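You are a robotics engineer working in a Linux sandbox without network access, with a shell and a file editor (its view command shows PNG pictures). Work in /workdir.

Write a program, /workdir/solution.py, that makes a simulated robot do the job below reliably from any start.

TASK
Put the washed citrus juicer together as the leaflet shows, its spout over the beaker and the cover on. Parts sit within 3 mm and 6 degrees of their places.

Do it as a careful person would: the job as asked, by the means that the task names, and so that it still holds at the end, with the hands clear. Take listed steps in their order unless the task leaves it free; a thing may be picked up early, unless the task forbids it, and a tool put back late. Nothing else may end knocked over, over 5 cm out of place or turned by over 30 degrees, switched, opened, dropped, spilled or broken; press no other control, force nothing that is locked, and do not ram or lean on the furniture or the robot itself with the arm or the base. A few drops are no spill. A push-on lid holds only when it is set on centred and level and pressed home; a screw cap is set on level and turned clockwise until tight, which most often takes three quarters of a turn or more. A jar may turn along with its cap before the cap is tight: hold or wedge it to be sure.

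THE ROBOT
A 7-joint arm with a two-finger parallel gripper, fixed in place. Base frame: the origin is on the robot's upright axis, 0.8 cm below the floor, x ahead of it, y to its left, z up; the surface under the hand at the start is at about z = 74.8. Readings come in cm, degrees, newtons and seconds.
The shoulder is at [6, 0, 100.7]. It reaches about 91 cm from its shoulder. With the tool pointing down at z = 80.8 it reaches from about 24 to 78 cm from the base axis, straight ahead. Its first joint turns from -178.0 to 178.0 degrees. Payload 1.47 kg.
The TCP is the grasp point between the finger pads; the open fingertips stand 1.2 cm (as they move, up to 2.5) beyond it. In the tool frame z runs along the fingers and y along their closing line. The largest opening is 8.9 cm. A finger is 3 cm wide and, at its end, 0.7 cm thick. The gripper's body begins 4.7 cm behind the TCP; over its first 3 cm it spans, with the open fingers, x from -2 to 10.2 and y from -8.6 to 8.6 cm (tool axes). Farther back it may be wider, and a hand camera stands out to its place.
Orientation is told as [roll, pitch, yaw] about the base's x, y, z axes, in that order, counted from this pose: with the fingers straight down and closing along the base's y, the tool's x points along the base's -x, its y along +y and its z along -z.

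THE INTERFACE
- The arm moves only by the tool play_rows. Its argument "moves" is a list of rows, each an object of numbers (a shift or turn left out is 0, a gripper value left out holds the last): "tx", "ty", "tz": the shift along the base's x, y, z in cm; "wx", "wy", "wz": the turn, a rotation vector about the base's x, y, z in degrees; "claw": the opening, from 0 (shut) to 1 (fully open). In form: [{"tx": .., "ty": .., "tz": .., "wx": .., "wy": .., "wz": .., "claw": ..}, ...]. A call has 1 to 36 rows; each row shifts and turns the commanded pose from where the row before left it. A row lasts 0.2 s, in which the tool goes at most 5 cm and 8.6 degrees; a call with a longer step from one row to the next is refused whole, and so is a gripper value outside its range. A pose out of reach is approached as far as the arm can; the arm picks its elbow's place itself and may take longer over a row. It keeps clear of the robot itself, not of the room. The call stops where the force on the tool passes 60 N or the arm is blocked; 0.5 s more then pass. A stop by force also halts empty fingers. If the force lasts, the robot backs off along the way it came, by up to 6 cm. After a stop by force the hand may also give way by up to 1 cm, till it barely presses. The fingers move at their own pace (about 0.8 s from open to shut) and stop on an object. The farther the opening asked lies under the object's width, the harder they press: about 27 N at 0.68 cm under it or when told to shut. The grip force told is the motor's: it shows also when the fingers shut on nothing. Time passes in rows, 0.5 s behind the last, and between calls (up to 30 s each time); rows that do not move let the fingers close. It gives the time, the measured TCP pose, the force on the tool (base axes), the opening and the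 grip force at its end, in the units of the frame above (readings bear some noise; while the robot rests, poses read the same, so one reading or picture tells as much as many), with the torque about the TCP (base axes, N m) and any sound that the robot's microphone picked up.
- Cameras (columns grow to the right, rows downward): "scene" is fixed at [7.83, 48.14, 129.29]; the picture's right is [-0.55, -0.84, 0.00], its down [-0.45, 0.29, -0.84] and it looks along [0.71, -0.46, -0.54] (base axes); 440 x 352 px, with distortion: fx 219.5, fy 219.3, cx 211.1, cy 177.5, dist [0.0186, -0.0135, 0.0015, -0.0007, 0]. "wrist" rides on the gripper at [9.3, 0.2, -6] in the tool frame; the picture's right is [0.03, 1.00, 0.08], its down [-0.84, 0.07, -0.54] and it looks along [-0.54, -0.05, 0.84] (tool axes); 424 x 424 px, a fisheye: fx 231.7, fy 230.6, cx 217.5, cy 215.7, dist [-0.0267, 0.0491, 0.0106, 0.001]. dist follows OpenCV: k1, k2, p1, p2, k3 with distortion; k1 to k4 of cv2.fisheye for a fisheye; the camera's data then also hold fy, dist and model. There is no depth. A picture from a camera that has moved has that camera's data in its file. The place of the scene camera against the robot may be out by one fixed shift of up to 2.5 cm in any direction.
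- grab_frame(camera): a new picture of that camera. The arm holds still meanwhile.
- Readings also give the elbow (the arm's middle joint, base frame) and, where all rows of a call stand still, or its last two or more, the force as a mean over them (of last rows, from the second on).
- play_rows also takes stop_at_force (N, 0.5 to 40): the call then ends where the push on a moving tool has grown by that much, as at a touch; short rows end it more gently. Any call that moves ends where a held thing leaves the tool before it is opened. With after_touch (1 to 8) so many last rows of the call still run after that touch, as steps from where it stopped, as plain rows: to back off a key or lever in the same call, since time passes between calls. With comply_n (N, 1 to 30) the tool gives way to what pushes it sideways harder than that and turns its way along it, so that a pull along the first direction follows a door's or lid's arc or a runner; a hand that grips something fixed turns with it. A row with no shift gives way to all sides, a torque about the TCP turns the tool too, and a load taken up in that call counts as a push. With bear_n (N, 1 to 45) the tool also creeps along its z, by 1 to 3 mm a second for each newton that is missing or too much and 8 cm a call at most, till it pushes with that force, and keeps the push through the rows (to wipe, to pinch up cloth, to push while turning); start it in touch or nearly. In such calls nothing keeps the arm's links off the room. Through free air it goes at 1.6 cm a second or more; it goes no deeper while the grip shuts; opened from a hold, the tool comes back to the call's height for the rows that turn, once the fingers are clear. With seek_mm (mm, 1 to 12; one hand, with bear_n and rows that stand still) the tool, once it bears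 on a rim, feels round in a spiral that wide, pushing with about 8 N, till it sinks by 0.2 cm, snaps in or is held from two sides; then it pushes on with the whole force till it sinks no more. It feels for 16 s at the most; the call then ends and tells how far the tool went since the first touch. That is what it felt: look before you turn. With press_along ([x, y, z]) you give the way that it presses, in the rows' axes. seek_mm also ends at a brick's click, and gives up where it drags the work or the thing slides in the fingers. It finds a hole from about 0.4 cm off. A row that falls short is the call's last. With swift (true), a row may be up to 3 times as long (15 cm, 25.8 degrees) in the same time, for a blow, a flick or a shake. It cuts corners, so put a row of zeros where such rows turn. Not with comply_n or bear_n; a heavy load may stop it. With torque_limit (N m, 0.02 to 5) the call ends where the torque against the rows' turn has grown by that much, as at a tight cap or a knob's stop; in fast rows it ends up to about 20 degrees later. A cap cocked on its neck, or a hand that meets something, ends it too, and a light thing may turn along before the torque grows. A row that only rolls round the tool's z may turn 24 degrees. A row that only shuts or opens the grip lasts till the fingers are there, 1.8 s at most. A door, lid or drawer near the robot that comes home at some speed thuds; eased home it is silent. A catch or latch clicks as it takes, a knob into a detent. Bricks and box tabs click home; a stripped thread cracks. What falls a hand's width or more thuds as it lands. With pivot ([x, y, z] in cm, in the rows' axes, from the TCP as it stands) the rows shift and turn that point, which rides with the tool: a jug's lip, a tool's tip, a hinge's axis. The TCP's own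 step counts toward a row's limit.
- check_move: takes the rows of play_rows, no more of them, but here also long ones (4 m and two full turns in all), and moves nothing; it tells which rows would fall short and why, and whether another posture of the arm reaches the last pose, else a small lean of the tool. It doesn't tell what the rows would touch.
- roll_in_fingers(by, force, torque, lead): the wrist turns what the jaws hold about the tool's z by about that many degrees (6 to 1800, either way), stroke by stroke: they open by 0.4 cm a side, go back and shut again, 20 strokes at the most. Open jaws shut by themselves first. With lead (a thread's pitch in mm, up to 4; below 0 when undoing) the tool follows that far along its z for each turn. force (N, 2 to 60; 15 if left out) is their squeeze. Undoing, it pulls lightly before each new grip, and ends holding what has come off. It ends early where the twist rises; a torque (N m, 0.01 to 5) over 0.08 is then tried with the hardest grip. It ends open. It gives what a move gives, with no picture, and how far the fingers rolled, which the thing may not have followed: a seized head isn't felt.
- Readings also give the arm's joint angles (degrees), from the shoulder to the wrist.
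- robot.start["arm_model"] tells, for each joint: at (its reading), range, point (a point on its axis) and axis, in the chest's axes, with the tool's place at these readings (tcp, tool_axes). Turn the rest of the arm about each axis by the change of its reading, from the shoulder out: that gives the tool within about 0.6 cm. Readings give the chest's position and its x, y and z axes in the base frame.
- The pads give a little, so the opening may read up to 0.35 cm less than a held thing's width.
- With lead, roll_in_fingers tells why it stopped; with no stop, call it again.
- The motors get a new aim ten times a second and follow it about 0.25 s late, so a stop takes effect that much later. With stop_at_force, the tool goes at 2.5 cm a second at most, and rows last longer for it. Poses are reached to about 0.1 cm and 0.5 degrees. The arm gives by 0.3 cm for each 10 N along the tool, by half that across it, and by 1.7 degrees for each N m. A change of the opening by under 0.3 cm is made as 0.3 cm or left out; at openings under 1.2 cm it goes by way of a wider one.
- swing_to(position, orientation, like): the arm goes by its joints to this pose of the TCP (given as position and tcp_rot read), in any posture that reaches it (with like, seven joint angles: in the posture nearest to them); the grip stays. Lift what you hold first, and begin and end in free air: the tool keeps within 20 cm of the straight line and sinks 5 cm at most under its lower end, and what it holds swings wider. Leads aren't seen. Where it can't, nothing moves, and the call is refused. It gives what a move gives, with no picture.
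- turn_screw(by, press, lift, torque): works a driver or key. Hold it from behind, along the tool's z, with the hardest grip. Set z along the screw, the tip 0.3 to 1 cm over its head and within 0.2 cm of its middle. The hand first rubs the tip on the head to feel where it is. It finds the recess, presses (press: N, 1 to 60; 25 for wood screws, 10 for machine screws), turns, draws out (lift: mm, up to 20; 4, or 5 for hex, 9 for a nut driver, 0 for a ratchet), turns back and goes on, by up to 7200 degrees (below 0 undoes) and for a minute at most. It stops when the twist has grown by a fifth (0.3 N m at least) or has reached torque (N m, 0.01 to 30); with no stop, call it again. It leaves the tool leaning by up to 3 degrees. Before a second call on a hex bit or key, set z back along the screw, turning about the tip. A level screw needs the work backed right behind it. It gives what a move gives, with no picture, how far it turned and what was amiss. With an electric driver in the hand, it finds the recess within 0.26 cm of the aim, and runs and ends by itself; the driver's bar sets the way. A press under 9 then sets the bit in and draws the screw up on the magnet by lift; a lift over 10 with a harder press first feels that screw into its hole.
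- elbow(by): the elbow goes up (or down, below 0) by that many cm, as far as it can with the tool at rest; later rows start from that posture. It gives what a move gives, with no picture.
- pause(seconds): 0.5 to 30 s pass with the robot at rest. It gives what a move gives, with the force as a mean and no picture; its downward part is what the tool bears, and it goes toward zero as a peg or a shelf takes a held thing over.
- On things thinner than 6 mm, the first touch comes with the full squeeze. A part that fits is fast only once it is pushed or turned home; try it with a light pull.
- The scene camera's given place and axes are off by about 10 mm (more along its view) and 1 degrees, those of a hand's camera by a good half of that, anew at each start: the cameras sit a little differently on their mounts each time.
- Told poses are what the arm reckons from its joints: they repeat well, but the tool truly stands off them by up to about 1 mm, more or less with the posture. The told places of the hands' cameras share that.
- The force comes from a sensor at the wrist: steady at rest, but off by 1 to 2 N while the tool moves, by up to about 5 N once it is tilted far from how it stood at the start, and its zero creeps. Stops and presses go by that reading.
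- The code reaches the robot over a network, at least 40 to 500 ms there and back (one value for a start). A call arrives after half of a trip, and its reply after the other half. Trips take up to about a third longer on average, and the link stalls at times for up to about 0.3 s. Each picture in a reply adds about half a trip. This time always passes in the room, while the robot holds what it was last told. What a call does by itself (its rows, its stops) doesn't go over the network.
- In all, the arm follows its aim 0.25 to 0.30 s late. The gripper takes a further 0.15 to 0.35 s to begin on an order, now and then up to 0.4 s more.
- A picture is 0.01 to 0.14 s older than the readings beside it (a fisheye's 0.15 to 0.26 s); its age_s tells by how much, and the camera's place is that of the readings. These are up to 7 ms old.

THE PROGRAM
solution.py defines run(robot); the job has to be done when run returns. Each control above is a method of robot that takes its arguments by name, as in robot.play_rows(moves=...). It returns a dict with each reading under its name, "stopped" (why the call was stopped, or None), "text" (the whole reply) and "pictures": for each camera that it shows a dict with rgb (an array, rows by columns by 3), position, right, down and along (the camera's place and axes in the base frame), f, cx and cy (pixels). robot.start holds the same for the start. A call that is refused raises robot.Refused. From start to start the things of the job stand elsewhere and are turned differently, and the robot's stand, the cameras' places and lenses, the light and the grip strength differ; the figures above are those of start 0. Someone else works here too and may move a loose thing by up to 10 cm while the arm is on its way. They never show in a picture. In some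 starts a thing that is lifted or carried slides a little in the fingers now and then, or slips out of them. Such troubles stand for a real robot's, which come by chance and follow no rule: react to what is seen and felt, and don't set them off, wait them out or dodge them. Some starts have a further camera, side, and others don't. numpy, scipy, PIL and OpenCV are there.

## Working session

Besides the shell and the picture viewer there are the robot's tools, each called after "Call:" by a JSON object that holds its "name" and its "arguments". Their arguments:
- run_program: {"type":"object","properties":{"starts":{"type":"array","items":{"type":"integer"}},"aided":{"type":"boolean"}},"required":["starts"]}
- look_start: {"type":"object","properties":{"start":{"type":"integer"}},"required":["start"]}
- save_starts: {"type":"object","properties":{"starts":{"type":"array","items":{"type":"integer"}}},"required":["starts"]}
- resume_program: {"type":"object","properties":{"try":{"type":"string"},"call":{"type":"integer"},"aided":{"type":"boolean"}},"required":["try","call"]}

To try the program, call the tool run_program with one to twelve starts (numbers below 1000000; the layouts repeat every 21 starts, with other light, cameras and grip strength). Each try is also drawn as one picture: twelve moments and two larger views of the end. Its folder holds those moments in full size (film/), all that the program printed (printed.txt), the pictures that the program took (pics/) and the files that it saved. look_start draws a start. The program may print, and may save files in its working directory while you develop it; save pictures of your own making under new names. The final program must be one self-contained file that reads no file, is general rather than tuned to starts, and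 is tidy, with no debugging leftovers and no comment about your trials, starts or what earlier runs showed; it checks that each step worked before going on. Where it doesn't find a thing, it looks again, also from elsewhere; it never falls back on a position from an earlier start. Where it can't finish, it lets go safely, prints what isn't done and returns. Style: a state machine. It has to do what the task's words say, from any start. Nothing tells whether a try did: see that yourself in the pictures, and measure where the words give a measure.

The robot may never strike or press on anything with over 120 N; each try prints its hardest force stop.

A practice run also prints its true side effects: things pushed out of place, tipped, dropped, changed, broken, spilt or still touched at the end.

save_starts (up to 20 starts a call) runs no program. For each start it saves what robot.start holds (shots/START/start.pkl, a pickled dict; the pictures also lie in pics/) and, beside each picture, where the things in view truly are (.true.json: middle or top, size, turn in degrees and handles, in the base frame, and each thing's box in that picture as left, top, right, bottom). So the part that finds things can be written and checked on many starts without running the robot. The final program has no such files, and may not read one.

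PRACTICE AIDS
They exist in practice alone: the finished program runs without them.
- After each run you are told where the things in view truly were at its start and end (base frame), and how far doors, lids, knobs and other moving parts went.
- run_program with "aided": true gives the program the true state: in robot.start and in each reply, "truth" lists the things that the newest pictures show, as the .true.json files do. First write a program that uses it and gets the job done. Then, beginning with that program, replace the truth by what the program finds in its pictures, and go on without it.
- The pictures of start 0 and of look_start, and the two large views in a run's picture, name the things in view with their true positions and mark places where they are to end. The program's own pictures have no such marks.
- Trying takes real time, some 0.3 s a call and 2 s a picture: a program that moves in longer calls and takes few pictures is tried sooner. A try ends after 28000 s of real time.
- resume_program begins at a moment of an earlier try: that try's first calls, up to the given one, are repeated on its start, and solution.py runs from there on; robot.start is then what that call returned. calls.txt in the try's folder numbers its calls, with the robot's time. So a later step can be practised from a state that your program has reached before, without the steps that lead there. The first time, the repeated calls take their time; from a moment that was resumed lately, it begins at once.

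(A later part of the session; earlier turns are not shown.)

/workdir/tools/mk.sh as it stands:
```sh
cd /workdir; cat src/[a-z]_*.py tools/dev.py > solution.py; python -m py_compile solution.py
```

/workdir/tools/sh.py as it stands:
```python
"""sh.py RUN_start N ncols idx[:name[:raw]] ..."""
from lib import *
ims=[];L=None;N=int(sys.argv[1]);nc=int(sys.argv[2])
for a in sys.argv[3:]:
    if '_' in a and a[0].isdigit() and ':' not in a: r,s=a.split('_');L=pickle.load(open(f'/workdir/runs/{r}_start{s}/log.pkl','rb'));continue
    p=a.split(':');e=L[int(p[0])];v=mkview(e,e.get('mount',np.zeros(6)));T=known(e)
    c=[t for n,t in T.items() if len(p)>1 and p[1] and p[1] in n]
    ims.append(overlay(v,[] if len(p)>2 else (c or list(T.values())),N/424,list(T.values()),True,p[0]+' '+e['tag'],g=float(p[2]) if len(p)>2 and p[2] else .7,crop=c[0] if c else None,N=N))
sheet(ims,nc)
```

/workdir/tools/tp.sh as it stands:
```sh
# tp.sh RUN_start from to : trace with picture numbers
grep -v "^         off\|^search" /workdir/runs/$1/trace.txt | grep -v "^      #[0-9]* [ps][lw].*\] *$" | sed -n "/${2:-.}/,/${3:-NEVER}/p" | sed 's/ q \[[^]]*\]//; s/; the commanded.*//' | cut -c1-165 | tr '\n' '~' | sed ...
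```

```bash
        """The least awkward of the turns at which the part fits, after its awkwardness."""
        def awkwardness(spin):
            thing, name = self.seat(spin, self.part.sink + 0.3), self.part.name
            tightness = self.bench.tightness(thing.pose @ grasp, width, name)[0]
            if np.isinf(tightness):
                return np.inf
            return tightness + self.bench.strain(thing.pose @ grasp, thing, name)

        return min((awkwardness(spin), spin) for spin in range(0, 360, self.part.period or 30))

    def search_missing(self, views, place):
        for part in sorted(self.left, key=lambda part: -SHAPES[part.name].girth):
            if part.name not in self.bench.things:
                self.bench.search(part.name, views, place)

    def watch_load(self):
        """Takes a picture, and makes sure by it and by the opening that the part is held."""
        view = self.bench.look()
        if self.arm.opening < self.width - 0.45 or not self.bench.track_load(view):
            raise Trouble(f"the {self.part.name} has slipped")
        return view

    # States: finding things

    def find_motor(self):
        """Gets a rough idea of the motor's place; each new try looks from somewhere else."""
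        bench = self.bench
        if self.troubles:
            place = bench.kinematics.shoulder + 55 * direction(wrap(35 * self.troubles - 35, 110))
            views = [bench.look_at(np.r_[place[:2], NOMINAL_TABLE], 0, 20, 42),
                     View(self.robot.grab_frame(camera="scene")["pictures"]["scene"])]
        else:
            pictures = self.robot.start["pictures"]
            views = [View(pictures["wrist"], self.arm.hand), View(pictures["scene"])]
        score, motor = max((bench.search_motor(view, NOMINAL_TABLE) for view in views), key=first)
        trace("motor", round(score, 2), thing=("motor", motor))  # DEV
        if score < SHAPES["motor"].check:
            raise Trouble("the motor is not to be seen")
        bench.things["motor"] = motor
        return self.calibrate_camera

    def calibrate_camera(self):
        bench = self.bench
        views = [bench.look_at(bench.motor.middle, *vantage)
                 for vantage in ((125, 0, 26), (0, 5, 32), (-125, 0, 24))]
        mount = rough_mount(views)
        for view in views:
            view.set_mount(mount)
        motor = home_in(bench.motor, views, 4.5, 0.5, turns=range(0, 360, 10), rise=2)
        motor, mount = calibrate(motor, views, mount, (10, 7, 5, 4, 3, 2, 2, 2))
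        trace("calibrate", mount, [round(support(motor, [view]), 2) for view in views], thing=("motor", motor))  # DEV
        if min(support(motor, [view]) for view in views) < motor.shape.proof:
            raise Trouble("the motor is not where it seemed to be")
        bench.things["motor"], bench.mount, self.motor_views = motor, mount, views
        return self.survey

    def survey(self):
        """Finds the parts and their trays on both sides of the motor."""
        bench, shoulder = self.bench, self.bench.kinematics.shoulder
        azimuth = bearing(bench.motor.middle - shoulder)
        places = [shoulder + distance * direction(azimuth + side) for distance, side in
                  ((65, 27), (65, -27), (55, 0), (45, 45), (45, -45))]
        sights = [bench.look_over(place) for place in places[:2]]
        views = [view for view in sum(sights, []) if support(bench.motor, [view]) > 0.5]
        bench.things["motor"], bench.mount = calibrate(bench.motor, self.motor_views + views,
                                                       bench.mount, (3, 2, 2, 2))
        trace("calibrate", bench.mount, len(views), bench.motor.scale, thing=("motor", bench.motor))  # DEV
        trays = []
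        for place, views in zip(places, sights):
            for view in views:
                view.set_mount(bench.mount)
            known = list(bench.things)
            self.search_missing(views, place)
            if len(bench.others(*known)) > 1:
                trays.append(search_tray(views, bench.others(*known), bench.table))
        bench.trays, self.places = trays, places
        bench.explored = np.vstack([shoulder] + [thing.corners for thing in bench.things.values()])
        return self.find_part

    def find_part(self):
        """Looks for missing parts, first where one was last seen and then all over the table."""
        bench = self.bench
        for place in ([] if self.last_seen is None else [self.last_seen]) + self.places:
            if all(part.name in bench.things for part in self.left):
                break
            views = bench.look_over(place, 15 * ((1 + self.troubles) % 3))
            bench.forget_moved(views)
            self.search_missing(views, place)
        if self.part.name not in bench.things:
            self.troubles += 2
            raise Trouble(f"the {self.part.name} is not to be seen")
        return self.approach

    def find_juicer(self):
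        """Finds the juicer again after it was moved."""
        bench = self.bench
        views, others = [], bench.others("motor", *bench.seated)
        for vantage in ((110, 0, 30), (0, 10, 34), (-110, 0, 30)):
            views.append(bench.look_at(bench.motor.middle, *vantage))
            others += [bench.held] if bench.load else []
        seen = home_in(bench.juicer, views, 12, 0.5, others, span(40, 8), rise=0, aloft=True)
        trace("refound", round(support(seen, views, others, True), 2), thing=("motor", seen))  # DEV
        if support(seen, views, others, aloft=True) < seen.shape.check:
            raise Trouble("the juicer is not to be seen")
        bench.move_juicer(seen.pose)
        return self.carry if bench.load else self.find_part

    # States: one part

    def approach(self):
        """Chooses a grasp that suits both the part's place and its seat, and goes above it."""
        bench, part = self.bench, self.part
        thing = bench.things[part.name]
        self.last_seen = thing.middle
        picks = []
        for grasp in (grasp for hold in part.holds for grasp in hold.grasps(self.scale)):
            pose = thing.pose @ grasp.pose
            cost, opening = bench.tightness(pose, grasp.width, part.name)
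            if np.isfinite(cost):
                bumps = sum(norm(origin(pose) - origin(bump)) < 2 and abs(pose[:, 1] @ bump[:, 1]) > 0.9
                            for bump in self.bumps)
                picks.append((cost + grasp.cost + 15 * bumps + bench.strain(pose, thing, part.name),
                              grasp, opening))
        least = np.inf
        for cost, grasp, opening in sorted(picks, key=first):
            if cost >= least:
                break
            cost += self.best_spin(grasp.pose, grasp.width)[0]
            if cost < least:
                least, self.grasp, self.opening = cost, grasp, opening
        if np.isinf(least):
            raise Trouble(f"there is no way to take the {part.name}")
        trace("plan", part.name, round(least, 1), "tilt", round(180 - lean(self.grasp.pose)), "width", round(self.grasp.width, 1), self.opening)  # DEV
        bench.travel(thing.pose @ self.grasp.pose)
        view = bench.look()
        if not self.aim_at_part(view) or bench.forget_moved([view]):
            raise Trouble("things are not as they seemed")
        self.arm.open_to(self.opening)
        return self.take

    def aim_at_part(self, view):
        """Follows the part with the chosen grasp; tells whether that still holds."""
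        bench, name = self.bench, self.part.name
        before = bench.things[name].pose
        bench.track_part(name, view)
        turned = yaw(inv(before) @ bench.things[name].pose)
        if name not in SQUARE:
            self.grasp = replace(self.grasp, pose=turn(Z * -turned) @ self.grasp.pose)
        return self.part.period < 360 or abs(turned) < 8

    def take(self):
        arm, bench, name = self.arm, self.bench, self.part.name
        pose = bench.things[name].pose @ self.grasp.pose
        for height in (bench.things[name].top + 1 - bench.underside(pose), 0):
            pose = bench.things[name].pose @ self.grasp.pose
            if not bench.descend(shift(z=height) @ pose):
                self.bumps.append(pose)
                raise Trouble(f"the hand met something at the {name}")
            if not self.aim_at_part(bench.look()):
                raise Trouble(f"the {name} is not turned as it seemed")
        thing = bench.things[name]
        if norm(origin(thing.pose @ self.grasp.pose) - origin(pose)) > 0.45:
            raise Trouble(f"the {name} has moved")
        if name == "drive shaft":
            thing = self.square_to_flats(thing)
        arm.open_to(self.grasp.width - 0.7)
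        if arm.squeeze < 5 or abs(arm.opening - self.grasp.width) > 0.35:
            self.bumps.append(pose)
            raise Trouble(f"the fingers did not close on the {name}")
        hold = inv(arm.pose) @ thing.pose
        hold[1, 3] = inv(self.grasp.pose)[1, 3]
        bench.load, self.width = bench.things.pop(name).at(hold), arm.opening
        self.taken_from = thing.pose
        trace("width", name, round(arm.opening - self.grasp.width, 2))  # DEV
        if not bench.track_load(bench.look()):
            bench.load = None
            raise Trouble(f"the {name} is not seen in the fingers")
        return self.carry

    def square_to_flats(self, shaft):
        """Gauges the shaft's hexagon from three sides, and turns the fingers onto two flats."""
        arm, start, widths = self.arm, self.arm.aim, []

        def turn_fingers(angle):
            if not arm.feel(shaft.pose @ turn(Z * angle) @ inv(shaft.pose) @ start):
                raise Trouble("the hand met something at the drive shaft")

        probes, flats = np.array([0, 20, -20]), span(30, 0.5)
        for angle in probes:
            turn_fingers(angle)
            arm.open_to(0.3)
            widths.append(arm.opening)
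            arm.open_to(2.5)
        expected = (SHAFT_FLATS * self.scale / np.cos(np.pi / 6)
                    * np.cos(np.radians(30 - abs(wrap(probes - flats[:, None], 60)))))
        turn_fingers(flats[(expected - widths).std(axis=1).argmin()])
        return shaft.at(shaft.pose @ turn(Z * bearing((inv(shaft.pose) @ arm.pose)[:3, 1])))

    def carry(self):
        bench, part = self.bench, self.part
        bench.rise()
        self.watch_load()
        awkwardness, self.spin = self.best_spin(inv(bench.load.pose), self.grasp.width)
        if np.isinf(awkwardness):
            raise Trouble(f"the {part.name} cannot be set down as it is held")
        bench.travel(self.seat(self.spin).pose @ inv(bench.load.pose))
        if not bench.track_juicer(self.watch_load(), bench.held):
            raise Trouble("the juicer is not where it was")
        if not bench.descend(self.seat(self.spin, part.entry + 1).pose @ inv(bench.load.pose)):
            raise Trouble(f"the {part.name} met something on its way down")
        return self.fit_in

    def fit_in(self):
        """Lowers the part until it bears; if that is too early, feels round for its seat."""
        arm, bench, part = self.arm, self.bench, self.part
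        bench.track_juicer(self.watch_load(), bench.held)
        home = self.seat(self.spin, part.sink).foot

        def gap():
            held = bench.held
            return held.pose[2, 3] + held.shape.girth * np.sin(np.radians(lean(held))) / 2 - home

        for offset in [np.zeros(3)] + [0.25 * direction(angle) for angle in (90, 210, 330)]:
            clear = self.seat(self.spin, part.entry + 0.35).pose @ shift(*offset) @ inv(bench.load.pose)
            arm.move(shift(z=max(clear[2, 3] - arm.aim[2, 3], 0)) @ arm.aim, clear, stride=0.5)
            for seeking in (False, True):
                if seeking:
                    arm.seek()
                depth = bench.held.pose[2, 3] - home + (0 if part.sink else 0.8)
                arm.feel(shift(z=-depth) @ arm.aim, stride=0.15, force=3)
                self.watch_load()
                trace("gap", part.name, round(gap(), 2), offset, seeking, thing=(part.name, bench.held), rel=part)  # DEV
                if gap() < 0.3:
                    return self.let_go
        raise Trouble(f"the {part.name} does not go home")

    def let_go(self):
        self.release()
        return self.inspect

    def release(self):
        arm, bench = self.arm, self.bench
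        arm.open_to(arm.opening + 1)
        bench.things[self.part.name], self.last_seen = bench.held, bench.held.middle
        bench.load = None
        bench.rise()
        arm.open_to(FULL_OPENING)

    def inspect(self):
        """Checks that the part sits in its place, from more sides if one view leaves a doubt."""
        bench, part = self.bench, self.part
        bench.things.pop(part.name)
        views = [bench.look()]
        bench.track_juicer(views[0], self.seat(self.spin))
        seat, others = self.seat(self.spin), bench.others()
        bench.things[part.name] = seat
        for side in (70, -70, None):
            seen = fit(seat, views, [0.3, 0.3, 0, 0, 0, 3], others, aloft=True, windows=(3, 2, 2, 2))
            off = inv(seat.pose) @ seen.pose
            there = support(seen, views, others, aloft=True) > seen.shape.check
            trace("placed", part.name, len(views), round(support(seen, views, others, True), 2), origin(off)[:2], round(yaw(off), 1), round(turn_evidence(seen, views, others, True)), thing=(part.name, seen), rel=part)  # DEV
            if there and norm(origin(off)) < part.play and abs(yaw(off)) < 4.5:
                bench.things[part.name] = seen
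                bench.seated.append(part.name)
                self.troubles, self.bumps, self.last_seen = 0, [], None
                return self.find_part if self.left else self.withdraw
            if side:
                views.append(bench.look_at(seat.middle, side, 15, 21))
        bench.things[part.name], bench.sightings[part.name] = seen, views
        if not there:
            bench.things.pop(part.name)
        raise Trouble(f"the {part.name} does not sit in its place")

    def withdraw(self):
        self.bench.rise(headroom=10)

    # States: after a trouble

    def recover(self):
        arm, bench = self.arm, self.bench
        giving_up = self.troubles > TROUBLES_ALLOWED
        if not self.places:
            return None if giving_up else self.find_motor
        if bench.load:
            seen = bench.track_load(bench.look())
            felt = arm.opening > self.width - 0.45
            if felt and seen and self.troubles % 3 and not giving_up:
                return self.find_juicer
            if felt and (seen or self.width > 0.6):
                return self.put_back
            self.last_seen, bench.load = bench.held.middle, None
        arm.open_to(max(arm.opening, self.opening))
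        bench.rise()
        arm.open_to(FULL_OPENING)
        if giving_up or not self.left:
            return self.withdraw
        bench.forget_moved([bench.look()])
        return self.find_part

    def put_back(self):
        """Sets the part down where it was taken from, to look at it and grasp it anew."""
        bench = self.bench
        pose = self.taken_from @ inv(bench.load.pose)
        bench.travel(pose)
        if bench.descend(shift(z=1) @ pose):
            self.arm.feel(shift(z=-0.5) @ pose, stride=0.15, force=3)
        self.release()
        bench.things.pop(self.part.name)
        return self.withdraw if self.troubles > TROUBLES_ALLOWED else self.find_part


def run(robot):
    Job(robot).run()
'''
s=s.replace('''beyond the fingers' reach
''','''beyond the fingers' reach
    play: float = 0.4       # how far it may seem off its place; a guided part cannot truly be
''')
open(p,'w').write(s)
p='/workdir/src/a_geometry.py';s=open(p).read()
s=s.replace("from itertools import product\n","from itertools import product\nfrom operator import itemgetter\n").replace("X, Y, Z = np.eye(3)\n","X, Y, Z = np.eye(3)\nfirst = itemgetter(0)\n");open(p,'w').write(s)
p='/workdir/tools/dev.py';s=open(p).read()
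s=s.replace("n,th=thing;P,t=true_pose(n)","n,th=thing;n=n or JOB.part.name;P,t=true_pose(n)");open(p,'w').write(s)
E
sh tools/mk.sh; python -m pyflakes solution.py 2>&1 | head
```

```text
python3.13: No module named pyflakes
```

Call:
{"name": "run_program", "arguments": {"starts": [0,7], "aided": true}}

```text
start 0: the program crashed; ended at 84 s after 53 calls; force stops 0; side effects: juicer pan is still touched; picture: runs/022_start0/film.png
truly, at the start (base frame, cm): juicer motor middle [47.5, 5.2, 80.4], turned -77.0 degrees; drip pan middle [52.6, 46.3, 76.0], turned -17.0 degrees; drip grid middle [50.5, 33.9, 76.5], turned -163.0 degrees; juice beaker middle [70.9, -13.4, 78.1], turned -11.0 degrees; drive shaft middle [55.8, -14.0, 78.6], turned 106.0 degrees; juice bowl middle [71.1, -26.3, 77.6], turned 171.0 degrees; pulp strainer middle [57.8, -26.8, 76.1], turned 172.0 degrees; small reamer middle [60.0, -15.5, 76.9], turned 142.0 degrees; large reamer middle [60.0, 27.5, 77.6], turned 30.0 degrees; dust cover middle [65.8, 40.3, 79.2], turned -61.0 degrees
truly, at the end (base frame, cm): juicer motor middle [47.5, 5.2, 80.4], turned -77.0 degrees; drip pan middle [40.8, 3.9, 77.0], turned -77.0 degrees; drip grid middle [50.5, 33.9, 76.5], turned -163.0 degrees; juice beaker middle [70.9, -13.4, 78.1], turned -11.0 degrees; drive shaft middle [55.8, -14.0, 78.6], turned 106.0 degrees; juice bowl middle [71.1, -26.3, 77.6], turned 171.0 degrees; small reamer middle [60.0, -15.5, 76.9], turned 142.0 degrees; large reamer middle [60.0, 27.5, 77.6], turned 30.0 degrees; dust cover middle [65.8, 40.3, 79.2], turned -61.0 degrees; parts tray middle [64.1, -23.1, 75.5], turned -93.0 degrees; parts tray middle [59.4, 38.1, 75.5],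 turned -100.0 degrees
Traceback (most recent call last):
  File "solution.py", line 1637, in run
    try:JOB=Job(SPY);JOB.run()
                     ~~~~~~~^^
  File "solution.py", line 1243, in run
    state = state()
  File "solution.py", line 1506, in fit_in
    trace("gap", part.name, round(gap(), 2), offset, seeking, thing=(part.name, bench.held), rel=part)  # DEV
                                  ~~~^^
  File "solution.py", line 1495, in gap
    return held.pose[2, 3] + held.shape.girth * np.sin(np.radians(lean(held))) / 2 - home
                                                                  ~~~~^^^^^^
  File "solution.py", line 85, in lean
    return np.degrees(np.arccos(np.clip(pose[2, 2], -1, 1)))
                                        ~~~~^^^^^^
TypeError: 'Thing' object is not subscriptable

start 7: the program crashed; ended at 153 s after 82 calls; force stops 0; side effects: juicer pan is still touched; picture: runs/022_start7/film.png
truly, at the start (base frame, cm): juicer motor middle [49.0, -15.9, 80.2], turned 29.0 degrees; drip pan middle [54.1, 17.5, 75.9], turned 175.0 degrees; drip grid middle [52.9, 7.0, 76.4], turned 67.0 degrees; juice beaker middle [59.7, -44.6, 78.0], turned -142.0 degrees; drive shaft middle [46.0, -42.5, 78.4], turned -160.0 degrees; juice bowl middle [66.5, 17.2, 77.5], turned -11.0 degrees; pulp strainer middle [49.0, -56.5, 76.0], turned -37.0 degrees; small reamer middle [52.4, -43.4, 76.8], turned 57.0 degrees; large reamer middle [61.8, 5.2, 77.5], turned 52.0 degrees; dust cover middle [64.2, -56.3, 79.0], turned 108.0 degrees
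truly, at the end (base frame, cm): juicer motor middle [49.0, -15.9, 80.2], turned 29.0 degrees; drip pan middle [52.3, -21.9, 76.3], turned 119.0 degrees; drip grid middle [52.9, 7.0, 76.4], turned 67.0 degrees; drive shaft middle [46.0, -42.5, 78.4], turned -160.0 degrees; juice bowl middle [66.5, 17.2, 77.5], turned -11.0 degrees; pulp strainer middle [49.0, -56.5, 76.0], turned -37.0 degrees; large reamer middle [61.8, 5.2, 77.5], turned 52.0 degrees; dust cover middle [64.2, -56.3, 79.0], turned 108.0 degrees; parts tray middle [57.6, -51.0, 75.4], turned -88.0 degrees; parts tray middle [61.6, 14.1, 75.4], turned -90.0 degrees; citrus juicer leaflet middle [85.8, -43.8, 87.9], turned -94.0 degrees; teal t-shirt middle [88.5, -2.2, 79.0], its own corners (two of the hem, then the upper outer ends) [[79.0, -2.4, 75.2], [89.6, -0.3, 74.8], [79.6, -14.5, 75.9], [82.0, 4.3, 74.8]], the middle of its top edge [99.3, -6.2, 75.1], 12% lying open
carry: the hand was stopped on its way up
Traceback (most recent call last):
  File "solution.py", line 1637, in run
    try:JOB=Job(SPY);JOB.run()
                     ~~~~~~~^^
  File "solution.py", line 1243, in run
    state = state()
  File "solution.py", line 1506, in fit_in
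    trace("gap", part.name, round(gap(), 2), offset, seeking, thing=(part.name, bench.held), rel=part)  # DEV
                                  ~~~^^
  File "solution.py", line 1495, in gap
    return held.pose[2, 3] + held.shape.girth * np.sin(np.radians(lean(held))) / 2 - home
                                                                  ~~~~^^^^^^
  File "solution.py", line 85, in lean
    return np.degrees(np.arccos(np.clip(pose[2, 2], -1, 1)))
                                        ~~~~^^^^^^
TypeError: 'Thing' object is not subscriptable
```

```bash
cd /workdir; sed -i 's/lean(held))) \/ 2/lean(held.pose))) \/ 2/' src/f_job.py; sh tools/mk.sh; sh tools/tp.sh 022_start7 | cut -c1-190 | tail -42; grep -n "stopped\|left" runs/022_start7/trace.txt | cut -c1-260
```

```text
STATE find_motor drip pan
motor 0.88 | err [ 1.04  0.34 -2.28] tool [-1.04  0.34] yaw 0.3 tilt 0/0
STATE calibrate_camera drip pan
[2] [3] [4] calibrate [ 0.01 -0.07 -0.37 -0.75 -0.49  0.29] [0.87, 0.94, 0.88] | err [0.04 0.02 0.14] tool [-0.05 -0.01] yaw -0.3 tilt 0/0
STATE survey drip pan
[5] [6] [7] [8] [9] [10] calibrate [ 0.01 -0.08 -0.38 -0.76 -0.38  0.29] 5 0.9877105232328882 | err [0.04 0.01 0.07] tool [ 0.06 -0.04] yaw -0.4 tilt 0/0
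STATE find_part drip pan
STATE approach drip pan
plan drip pan 9.6 tilt 0 width 7.6 8.9
[11] track drip pan 0.78 [-0.05  0.04  0.  ] | err [0.07 0.03 0.04] tool [ 0.06 -0.03] yaw -0.6 tilt 0/0
STATE take drip pan
[12] track drip pan 0.78 [0.06 0.   0.  ] | err [0.13 0.03 0.04] tool [ 0.12 -0.04] yaw -0.4 tilt 0/0
[13] track drip pan 0.66 [ 0.1  -0.01  0.  ] | err [0.22 0.01 0.04] tool [ 0.22 -0.03] yaw -0.3 tilt 0/0
width drip pan 0.02
[14] load [0.71 0.72 0.79] [ 0.07 -0.05  0.  ] | err [ 0.3  -0.02  0.04] tool [ 0.3  -0.01] yaw -0.3 tilt 0/0
STATE carry drip pan
      #41 play_ t84 [54.19, 17.52, 91.56] [0.1, 0.1, 174.5] F [0.3, 0.1, -0.6] T [-0.02, 0.04, -0.01] w 6.55 0.1 stopped in row 7: the held thing left the tool; the 
TROUBLE carry the hand was stopped on its way up
STATE recover drip pan
[15] load [0.12 0.23 0.35] [-0.84 -0.04  0.93] | err [-0.59 -0.19 14.84] tool [-0.55  0.27] yaw 1.7 tilt 7/0
[16] STATE find_part drip pan
[17] [18] [19] STATE approach drip pan
plan drip pan 9.3 tilt 0 width 7.6 8.9
[20] track drip pan 0.82 [-0.04 -0.    0.  ] | err [ 0.07 -0.06  0.04] tool [0.08 0.05] yaw -0.3 tilt 0/0
STATE take drip pan
[21] track drip pan 0.77 [0.1 0.  0. ] | err [ 0.18 -0.06  0.04] tool [0.18 0.04] yaw -0.2 tilt 0/0
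[22] track drip pan 0.69 [0.1  0.01 0.  ] | err [ 0.28 -0.05  0.04] tool [0.28 0.03] yaw -0.0 tilt 0/0
width drip pan 0.02
[23] load [0.72 0.71 0.78] [ 0.07 -0.02  0.  ] | err [0.35 0.01 0.04] tool [ 0.35 -0.04] yaw -0.0 tilt 0/0
STATE carry drip pan
[24] load [0.77 0.9  0.92] [-0.31  0.03 -0.11] | err [ 0.03  0.03 -0.02] tool [ 0.02 -0.03] yaw -0.0 tilt 0/0
[25] load [0.78 0.78 0.83] [0.01 0.03 0.  ] | err [0.08 0.03 0.03] tool [ 0.01 -0.08] yaw -0.3 tilt 0/0
juicer 0.87 [ 0.03 -0.02  0.  ] | err [ 0.07 -0.    0.07] tool [ 0.04 -0.06] yaw -0.4 tilt 0/0
STATE fit_in drip pan
[26] load [0.79 0.79 0.79] [-0.   -0.02  0.  ] | err [ 0.05  0.04 -0.02] tool [-0.01 -0.06] yaw -0.3 tilt 0/0
      #80 play_ t151 [52.41, -22.06, 78.02] [-0.1, -0.1, 118.4] F [0.4, 0.6, 0.5] T [-0.1, 0.06, -0.01] w 7.63 21.6 stopped in row 10: TOUCH
[27] load [0.74 0.75 0.64] [ 0.07 -0.08  0.  ] | err [ 0.11 -0.09 -0.  ] tool [ 0.13 -0.05] yaw -0.4 tilt 0/0
calls 82 pics 28 cpu 17.18688419
90:      #41 play_ t84 [54.19, 17.52, 91.56] [0.1, 0.1, 174.5] F [0.3, 0.1, -0.6] T [-0.02, 0.04, -0.01] w 6.55 0.1 q [20, 11, 0, 112, 0, 57, 26] stopped in row 7: the held thing left the tool; the commande {'heard': 'thud'}
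91:TROUBLE carry the hand was stopped on its way up
162:      #80 play_ t151 [52.41, -22.06, 78.02] [-0.1, -0.1, 118.4] F [0.4, 0.6, 0.5] T [-0.1, 0.06, -0.01] w 7.63 21.6 q [-24, 24, -2, 118, 1, 37, 35] stopped in row 10: TOUCH; the commanded pose now lies on the 
```

```bash
cd /workdir/tools; python sh.py 560 3 022_7 12:pan 13:pan 24:pan
```

```text
(no output)
```

View /workdir/v/a.png

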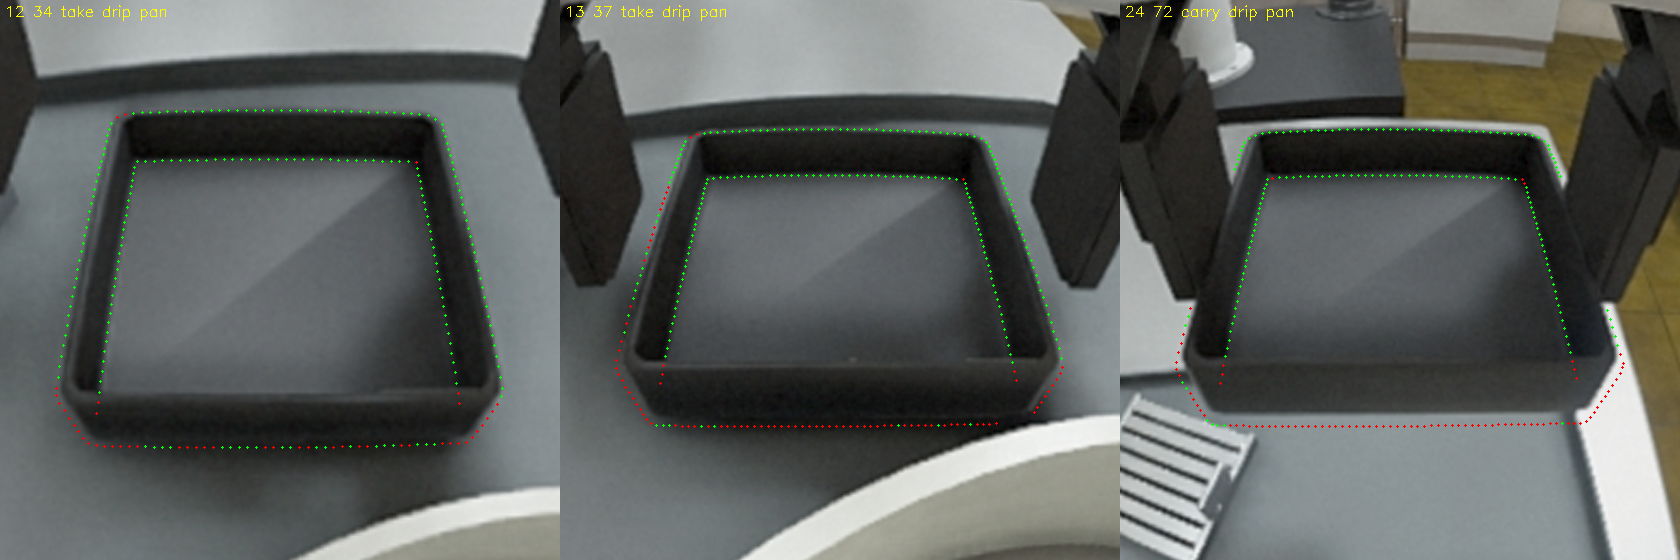

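```bash
cd /workdir && wc -l src/*.py && cat src/a_geometry.py src/b_shapes.py
```

```text
   98 src/a_geometry.py
  296 src/b_shapes.py
  367 src/c_vision.py
  137 src/d_arm.py
  247 src/e_bench.py
  442 src/f_job.py
 1587 total
"""Puts the citrus juicer together in the order of its leaflet.

The hand camera is calibrated on the motor and the fingers, and every part is found by fitting
the outline of its shape to the pictures.  A state machine (class Job) then takes each part
through: look, grasp, carry, seat by touch, let go, check.

Lengths are in cm, angles in degrees, forces in N; poses are 4 x 4 matrices in the base frame.
"""
from dataclasses import dataclass, replace
from functools import cached_property, lru_cache
from itertools import product
from operator import itemgetter

import cv2
import numpy as np
from numpy.linalg import inv, norm
from scipy.ndimage import gaussian_filter1d, maximum_filter
from scipy.spatial import ConvexHull
from scipy.spatial.transform import Rotation

# ---------------------------------------------------------------------------------------------
# Geometry
# ---------------------------------------------------------------------------------------------

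X, Y, Z = np.eye(3)
first = itemgetter(0)


def shift(x=0.0, y=0.0, z=0.0):
    pose = np.eye(4)
    pose[:3, 3] = x, y, z
    return pose


def turn(rotation_vector):
    pose = np.eye(4)
    pose[:3, :3] = Rotation.from_rotvec(rotation_vector, degrees=True).as_matrix()
    return pose


def motion(six):
    """The pose made of a shift (first three numbers) and a rotation vector (last three)."""
    return shift(*six[:3]) @ turn(six[3:6])


def rotation_vector(pose):
    return Rotation.from_matrix(pose[:3, :3]).as_rotvec(degrees=True)


def origin(pose):
    return pose[:3, 3].copy()


def transform(pose, points):
    return np.asarray(points) @ pose[:3, :3].T + pose[:3, 3]


def about(point, change):
    """A change of pose along the base's axes, made about a point."""
    return shift(*point) @ change @ shift(*-np.asarray(point))


def wrap(angle, period=360.0):
    return (angle + period / 2) % period - period / 2


def bearing(vector):
    return np.degrees(np.arctan2(vector[1], vector[0]))


def direction(angle):
    return np.array([np.cos(np.radians(angle)), np.sin(np.radians(angle)), 0.0])


def unit(vectors):
    return vectors / (norm(vectors, axis=-1, keepdims=True) + 1e-12)


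def yaw(pose):
    """The heading of a pose's x axis, read from its y axis so that it holds at any pitch."""
    return wrap(bearing(pose[:3, 1]) - 90)


def lean(pose):
    return np.degrees(np.arccos(np.clip(pose[2, 2], -1, 1)))


def tool_axes(heading, tilt=0.0):
    """Fingers down, the camera's side toward `heading` and raised by `tilt`."""
    return turn(Z * (heading + 180)) @ turn(Y * (tilt + 180))


def span(reach, step):
    """Evenly spaced values from -reach to reach, with zero among them."""
    count = int(round(reach / step))
    return np.arange(-count, count + 1) * step


# ---------------------------------------------------------------------------------------------
# Shapes, at nominal size: origin in the middle of the foot, z up, tongue and spout toward -y
# ---------------------------------------------------------------------------------------------

DARK, LIGHT, EITHER = "dark", "light", "darker or lighter"
ORANGE, HOLE = "orange", "a hole in orange"
STRIPED = "striped"


def lathe(*profile, sides=48):
    """The corners of a body turned from (radius, height) pairs; one of them lies toward y."""
    angle = np.pi / 2 + np.arange(sides) * 2 * np.pi / sides
    return np.vstack([np.c_[r * np.cos(angle), r * np.sin(angle), np.full(sides, z)]
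                      for r, z in profile])


def box(xs, ys, zs):
    return np.array(list(product(xs, ys, zs)), float)


def rounded(half_x, half_y, radius, z):
    """The corners of a level rectangle with rounded corners."""
    arcs = transform(turn(Z * 15), lathe((radius / np.cos(np.radians(15)), z), sides=12))
    return arcs + np.sign(arcs) * [half_x - radius, half_y - radius, 0]


def rim_of(flat):
    """The indices of the points that bound a flat set, once round and back to the first."""
    rim = ConvexHull(flat).vertices
    return np.r_[rim, rim[0]]


@dataclass(eq=False)
class Line:
    """An edge of a thing."""
    corners: np.ndarray
    tone: str = ""          # how it stands out from what lies around it
    sight: float = np.inf   # from how far it can be made out

    def chain(self, flat, ahead):
        """The corners that the outline runs through, given their places in a view."""
        return np.arange(len(flat))

    def silhouette(self, eye, spacing=0.013):
        """Points on the outline, `spacing` radians apart, and the outward normals there."""
        rays = self.corners - eye
        ahead = unit(rays.mean(axis=0))
        if (unit(rays) @ ahead).min() < 0.2 or norm(rays[0]) > self.sight:
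            return np.empty((0, 3)), np.empty((0, 3))
        right = unit(np.cross(ahead, [0.3, 0.5, 0.81]))
        flat = np.c_[rays @ right, rays @ np.cross(ahead, right)] / (rays @ ahead)[:, None]
        chain = self.chain(flat, ahead)
        length = norm(np.diff(flat[chain], axis=0), axis=1)
        run = np.r_[0, np.cumsum(length)]
        at = np.arange(spacing / 2, run[-1], spacing)
        side = np.searchsorted(run, at) - 1
        along = np.diff(self.corners[chain], axis=0)[side]
        points = self.corners[chain[side]] + along * ((at - run[side]) / length[side])[:, None]
        return points, unit(np.cross(along, points - eye))


class Patch(Line):
    """A flat, convex mark that faces upward."""

    def chain(self, flat, ahead):
        return rim_of(flat) if ahead[2] < -0.2 else np.arange(1)


@dataclass(eq=False)
class Solid(Line):
    """A convex piece of a thing; with no tone it only hides.  A hollow one is open on top."""
    hollow: bool = False

    def chain(self, flat, ahead):
        return rim_of(flat)

    @cached_property
    def faces(self):
        return np.unique(ConvexHull(self.corners).equations.round(4), axis=0)

    def distance(self, points):
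        return (points @ self.faces[:, :3].T + self.faces[:, 3]).max(axis=1)

    def meets(self, eye, points, margin=0.0):
        """Which of the rays from the eye through the points hit it, and which points it hides."""
        rate = (points - eye) @ self.faces[:, :3].T + 1e-9
        at = (margin - self.faces[:, :3] @ eye - self.faces[:, 3]) / rate
        entries, leave = np.where(rate < 0, at, 0), np.where(rate > 0, at, np.inf).min(axis=1)
        hit = entries.max(axis=1) < leave
        hidden = hit & (entries.max(axis=1) < 0.99)
        if self.hollow:
            hidden &= (self.faces[entries.argmax(axis=1), 2] < 0.99) | (leave < 0.99)
        return hit, hidden


@dataclass
class Shape:
    pieces: list
    period: int = 0         # the turn after which it looks the same; 0 for a round thing
    rings: tuple = ()       # for the wide search: a tone, then (height, inner, outer radius)s
    proof: float = 0.58     # the support from which it counts as found in a search
    check: float = 0.45     # the support from which it counts as being where it is expected

    @cached_property
    def solids(self):
        return [piece for piece in self.pieces if isinstance(piece, Solid)]

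    @cached_property
    def corners(self):
        return np.vstack([solid.corners for solid in self.solids])

    @cached_property
    def height(self):
        return self.corners[:, 2].max()

    @cached_property
    def radius(self):
        return norm(self.corners[:, :2], axis=1).max()

    @cached_property
    def girth(self):
        """Half its width, without tongue or spout."""
        return self.corners[:, 0].max()


def reamer(profile, ribs, tone):
    """A dome with this profile along its ribs, on a round skirt."""
    dome = transform(turn(Z * 90), lathe(*profile, sides=ribs))
    return ([Solid(lathe((profile[0][0], 0), profile[0], sides=32), tone), Solid(dome, tone)]
            + [Line(dome[rib::ribs], EITHER, sight=26) for rib in range(ribs)])


SHAFT_FLATS = 0.95          # the width of the shaft's hexagonal tip

SHAPES = {
    "motor": Shape(
        [Solid(lathe((6.69, 0), (6.85, 1.16)), DARK),
         Solid(lathe((6.65, 1.16), (5.9, 8.84))),
         Solid(lathe((6.25, 8.84), (6.25, 9.81)), DARK),
         Solid(lathe((5.3, 9.81), (5.3, 10.35)), hollow=True),
         Solid(lathe((0.45, 9.81), (0.45, 11.2), sides=6)),
         Solid(box((-4.29, 4.29), (-15.36, -7.08), (0, 1.18)), DARK, hollow=True),
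         Solid(box((-4.29, 4.29), (-7.08, -5), (0, 0.61)), DARK)],
        360, (DARK, (8.8, 5.0, 7.2), (9.8, 5.0, 7.2)), 0.6, 0.52),
    "drip pan": Shape(
        [Solid(np.vstack([rounded(3.75, 3.75, 0.3, 0), rounded(3.85, 3.85, 0.51, 1.6)]),
               DARK, hollow=True),
         Patch(box((-3.39, 3.39), (-3.39, 3.39), (0.44,)), LIGHT)],
        90, (DARK, (0, 3.3, 5.8), (1, 4, 5.2), (1.5, 3.3, 5.8)), 0.7, 0.5),
    "drip grid": Shape(
        [Solid(box((-3.49, 3.49), (-3.3, 3.3), (0, 0.95))),
         Patch(box((-3.47, 3.47), (-3.27, 3.27), (1.0,)), EITHER)]
        + [Solid(box((3.22 * s, 3.49 * s), (-1.1, 1.1), (0.95, 2.63))) for s in (-1, 1)]
        + [Patch(box((-3.2, 3.2), (y - 0.15, y + 0.15), (1.0,)), DARK)
           for y in np.linspace(-2.43, 2.43, 6)],
        180, (STRIPED, (1, 2.6, 5.6), (1, 1.3, 6.9)), 0.8, 0.8),
    "juice beaker": Shape(
        [Solid(lathe((2.3, 0), (2.56, 5.77)), EITHER, hollow=True),
         Patch(lathe((2.55, 5.8)), EITHER),
         Patch(lathe((2.51, 5.8)), DARK, sight=16),
         Patch(lathe((2.2, 0.2)), EITHER)],
        0, (EITHER, (5.8, 2.55, 3.5)), 0.55, 0.48),
    "drive shaft": Shape(
        [Solid(lathe((0.83, 0), (0.83, 4.71), sides=24), DARK),
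         Solid(lathe((0.5, 4.71), (0.5, 6.54), (0.43, 6.7), sides=12), DARK)],
        0, (DARK, *[(z, 0.3, 1.5) for z in (0.3, 1.7, 3.1, 4.5)], (6.5, 0, 1.2)), 0.6, 0.42),
    "juice bowl": Shape(
        [Solid(lathe((6.12, 1.28), (6.12, 4.89)), LIGHT, hollow=True),
         Solid(lathe((4.85, 0), (4.85, 1.28), sides=24)),
         Solid(np.vstack([box((-0.77, 0.77), (-6,), (1.0, 2.01)),
                          box((-0.77, 0.77), (-9.8,), (0.13, 0.95))]), LIGHT),
         Patch(lathe((5.85, 1.47)), EITHER),
         Patch(lathe((0.97, 2.53), sides=24), DARK)],
        360, (LIGHT, (1.2, 5.6, 6.8), (4.9, 5.6, 6.8))),
    "pulp strainer": Shape(
        [Solid(lathe((5.69, 0), (5.69, 1.81)), ORANGE, hollow=True),
         Patch(lathe((1.33, 0.24), sides=24), HOLE)],
        0, (ORANGE, (0, 5.0, 6.5), (1.8, 5.0, 6.5)), 0.6, 0.55),
    "small reamer": Shape(
        reamer([(1.81, 1.12), (1.42, 2.03), (0.87, 2.87), (0.1, 3.34)], 6, LIGHT),
        60, (LIGHT, (0, 1.2, 2.4), (1.0, 1.2, 2.4), (2.9, 0, 1.4))),
    "large reamer": Shape(
        reamer([(2.74, 1.1), (2.58, 2.15), (1.98, 3.37), (1.05, 4.39), (0.15, 4.82)], 8, ORANGE),
        45, (ORANGE, (0, 2.1, 3.4), (1.0, 2.1, 3.4), (3.4, 1.0, 2.4))),
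    "dust cover": Shape(
        [Solid(lathe((1.12, 6.27), (1.21, 7.8), sides=24), DARK),
         Solid(lathe((6.12, 0.94), (5.96, 3.38), (3.38, 6.37)), EITHER),
         Solid(lathe((6.07, 0), (6.65, 0.94)), EITHER)],
        0, (DARK, (6.5, 0.6, 1.8), (7.9, 0.6, 1.8)), 0.46, 0.32),
}

TRAY_FLOOR, TRAY_RIM = 0.37, 1.45       # heights above the table
FULL_OPENING = 8.9


def tray_shape(half_x, half_y):
    return Shape([Solid(np.vstack([rounded(half_x - 0.5, half_y - 0.5, 1.7, 0),
                                   rounded(half_x - 0.2, half_y - 0.2, 2, TRAY_RIM)]), DARK)])


def rim_shape(half_x, half_y, width=0.8):
    """The four walls of a tray."""
    heights, walls = (0, TRAY_RIM), []
    for s in (-1, 1):
        walls += [Solid(box((s * half_x, s * (half_x - width)), (-half_y, half_y), heights)),
                  Solid(box((-half_x, half_x), (s * half_y, s * (half_y - width)), heights))]
    return Shape(walls)


def fingertip(opening):
    """How far the fingertips stand beyond the TCP; they swing on links of 5.5 cm."""
    return np.sqrt(5.5 ** 2 - (opening / 2 - 0.9) ** 2) - 3.0


@lru_cache(maxsize=None)
def hand_shape(opening):
    """The fingers, their links and the gripper's body, in the tool frame."""
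    inner, tip = opening / 2, fingertip(opening)
    solids = [Solid(box((-2.1, 2.1), (-5.6, 5.6), (-14, -4.2)))]
    for s in (-1, 1):
        pad, back = s * inner, s * (inner + 0.81)
        solids += [Solid(np.vstack([box((-1.43, 1.43), (pad,), (tip - 3.72, tip - 0.11)),
                                    box((-1.50, 1.50), (pad + s * 0.23, back),
                                        (tip - 3.72, tip - 0.10))]), DARK),
                   Solid(box((-1.6, 1.6), (pad + s * 0.4, pad + s * 0.95), (tip - 5, tip - 1.5))),
                   Solid(np.vstack([box((-1.6, 1.6), (pad, pad + s * 1.7), (tip - 3.8,)),
                                    box((-1.6, 1.6), (pad - s * 0.5, pad + s * 4.5), (tip - 6.2,)),
                                    box((-1.6, 1.6), (s * 1.5, pad + s * 4.5), (-7,))]))]
    return Shape(solids)


@lru_cache(maxsize=None)
def hand_points(opening):
    """Points on the lower and outer side of the hand, with its camera and wrist."""
    inner, tip = opening / 2, fingertip(opening)
    edge = ([(0, 0), (0.75, 0)] + [(1.5, up) for up in np.linspace(0.7, 3.7, 6)]
            + [(1.9, 4.4), (2.3, 4.75), (2.7, 5.1), (3.4, 5.6), (4.2, 6.2), (4.2, 7.5)])
    fingers = [(x, s * (inner + out), tip - up)
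               for x in span(1.6, 0.8) for s in (-1, 1) for out, up in edge]
    return np.vstack([fingers, box(span(2, 1), span(5, 1), (-4.7,)),
                      box((-3, 3), span(5, 1), (-8,)), box((-3.8, 3.8), span(4, 1), (-11,)),
                      box(9.5 + span(2, 1), span(3, 1), (-4.7,)), box((12.5,), span(3, 1), (-8,)),
                      lathe((4.5, -15), (5, -20), (6, -26), sides=12)])


@dataclass(eq=False)
class Thing:
    shape: Shape
    pose: np.ndarray
    scale: float = 1.0

    @property
    def frame(self):
        """From the shape's nominal measures to the base frame."""
        return self.pose @ np.diag([self.scale] * 3 + [1.0])

    @property
    def corners(self):
        return transform(self.frame, self.shape.corners)

    @property
    def foot(self):
        return self.corners[:, 2].min()

    @property
    def top(self):
        return self.corners[:, 2].max()

    @property
    def middle(self):
        return transform(self.frame, Z * self.shape.height / 2)

    @property
    def size(self):
        """The radius of a ball about the middle that holds the thing."""
        return self.scale * np.hypot(self.shape.radius, self.shape.height / 2)

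    def at(self, pose):
        return Thing(self.shape, pose, self.scale)

    def joined(self, things):
        """This thing and those as one."""
        pieces = [replace(piece, corners=self.locate(transform(thing.frame, piece.corners)))
                  for thing in things for piece in thing.shape.pieces]
        return Thing(replace(self.shape, pieces=self.shape.pieces + pieces), self.pose, self.scale)

    def locate(self, points):
        """From the base frame to the shape's nominal measures."""
        return transform(inv(self.frame), points)

    def distance(self, points):
        """How far the nearest of the points is from the thing, up to 3 cm."""
        near = self.locate(points[norm(points - self.middle, axis=1) < self.size + 3])
        return min(solid.distance(near).min(initial=3.0) for solid in self.shape.solids)
```

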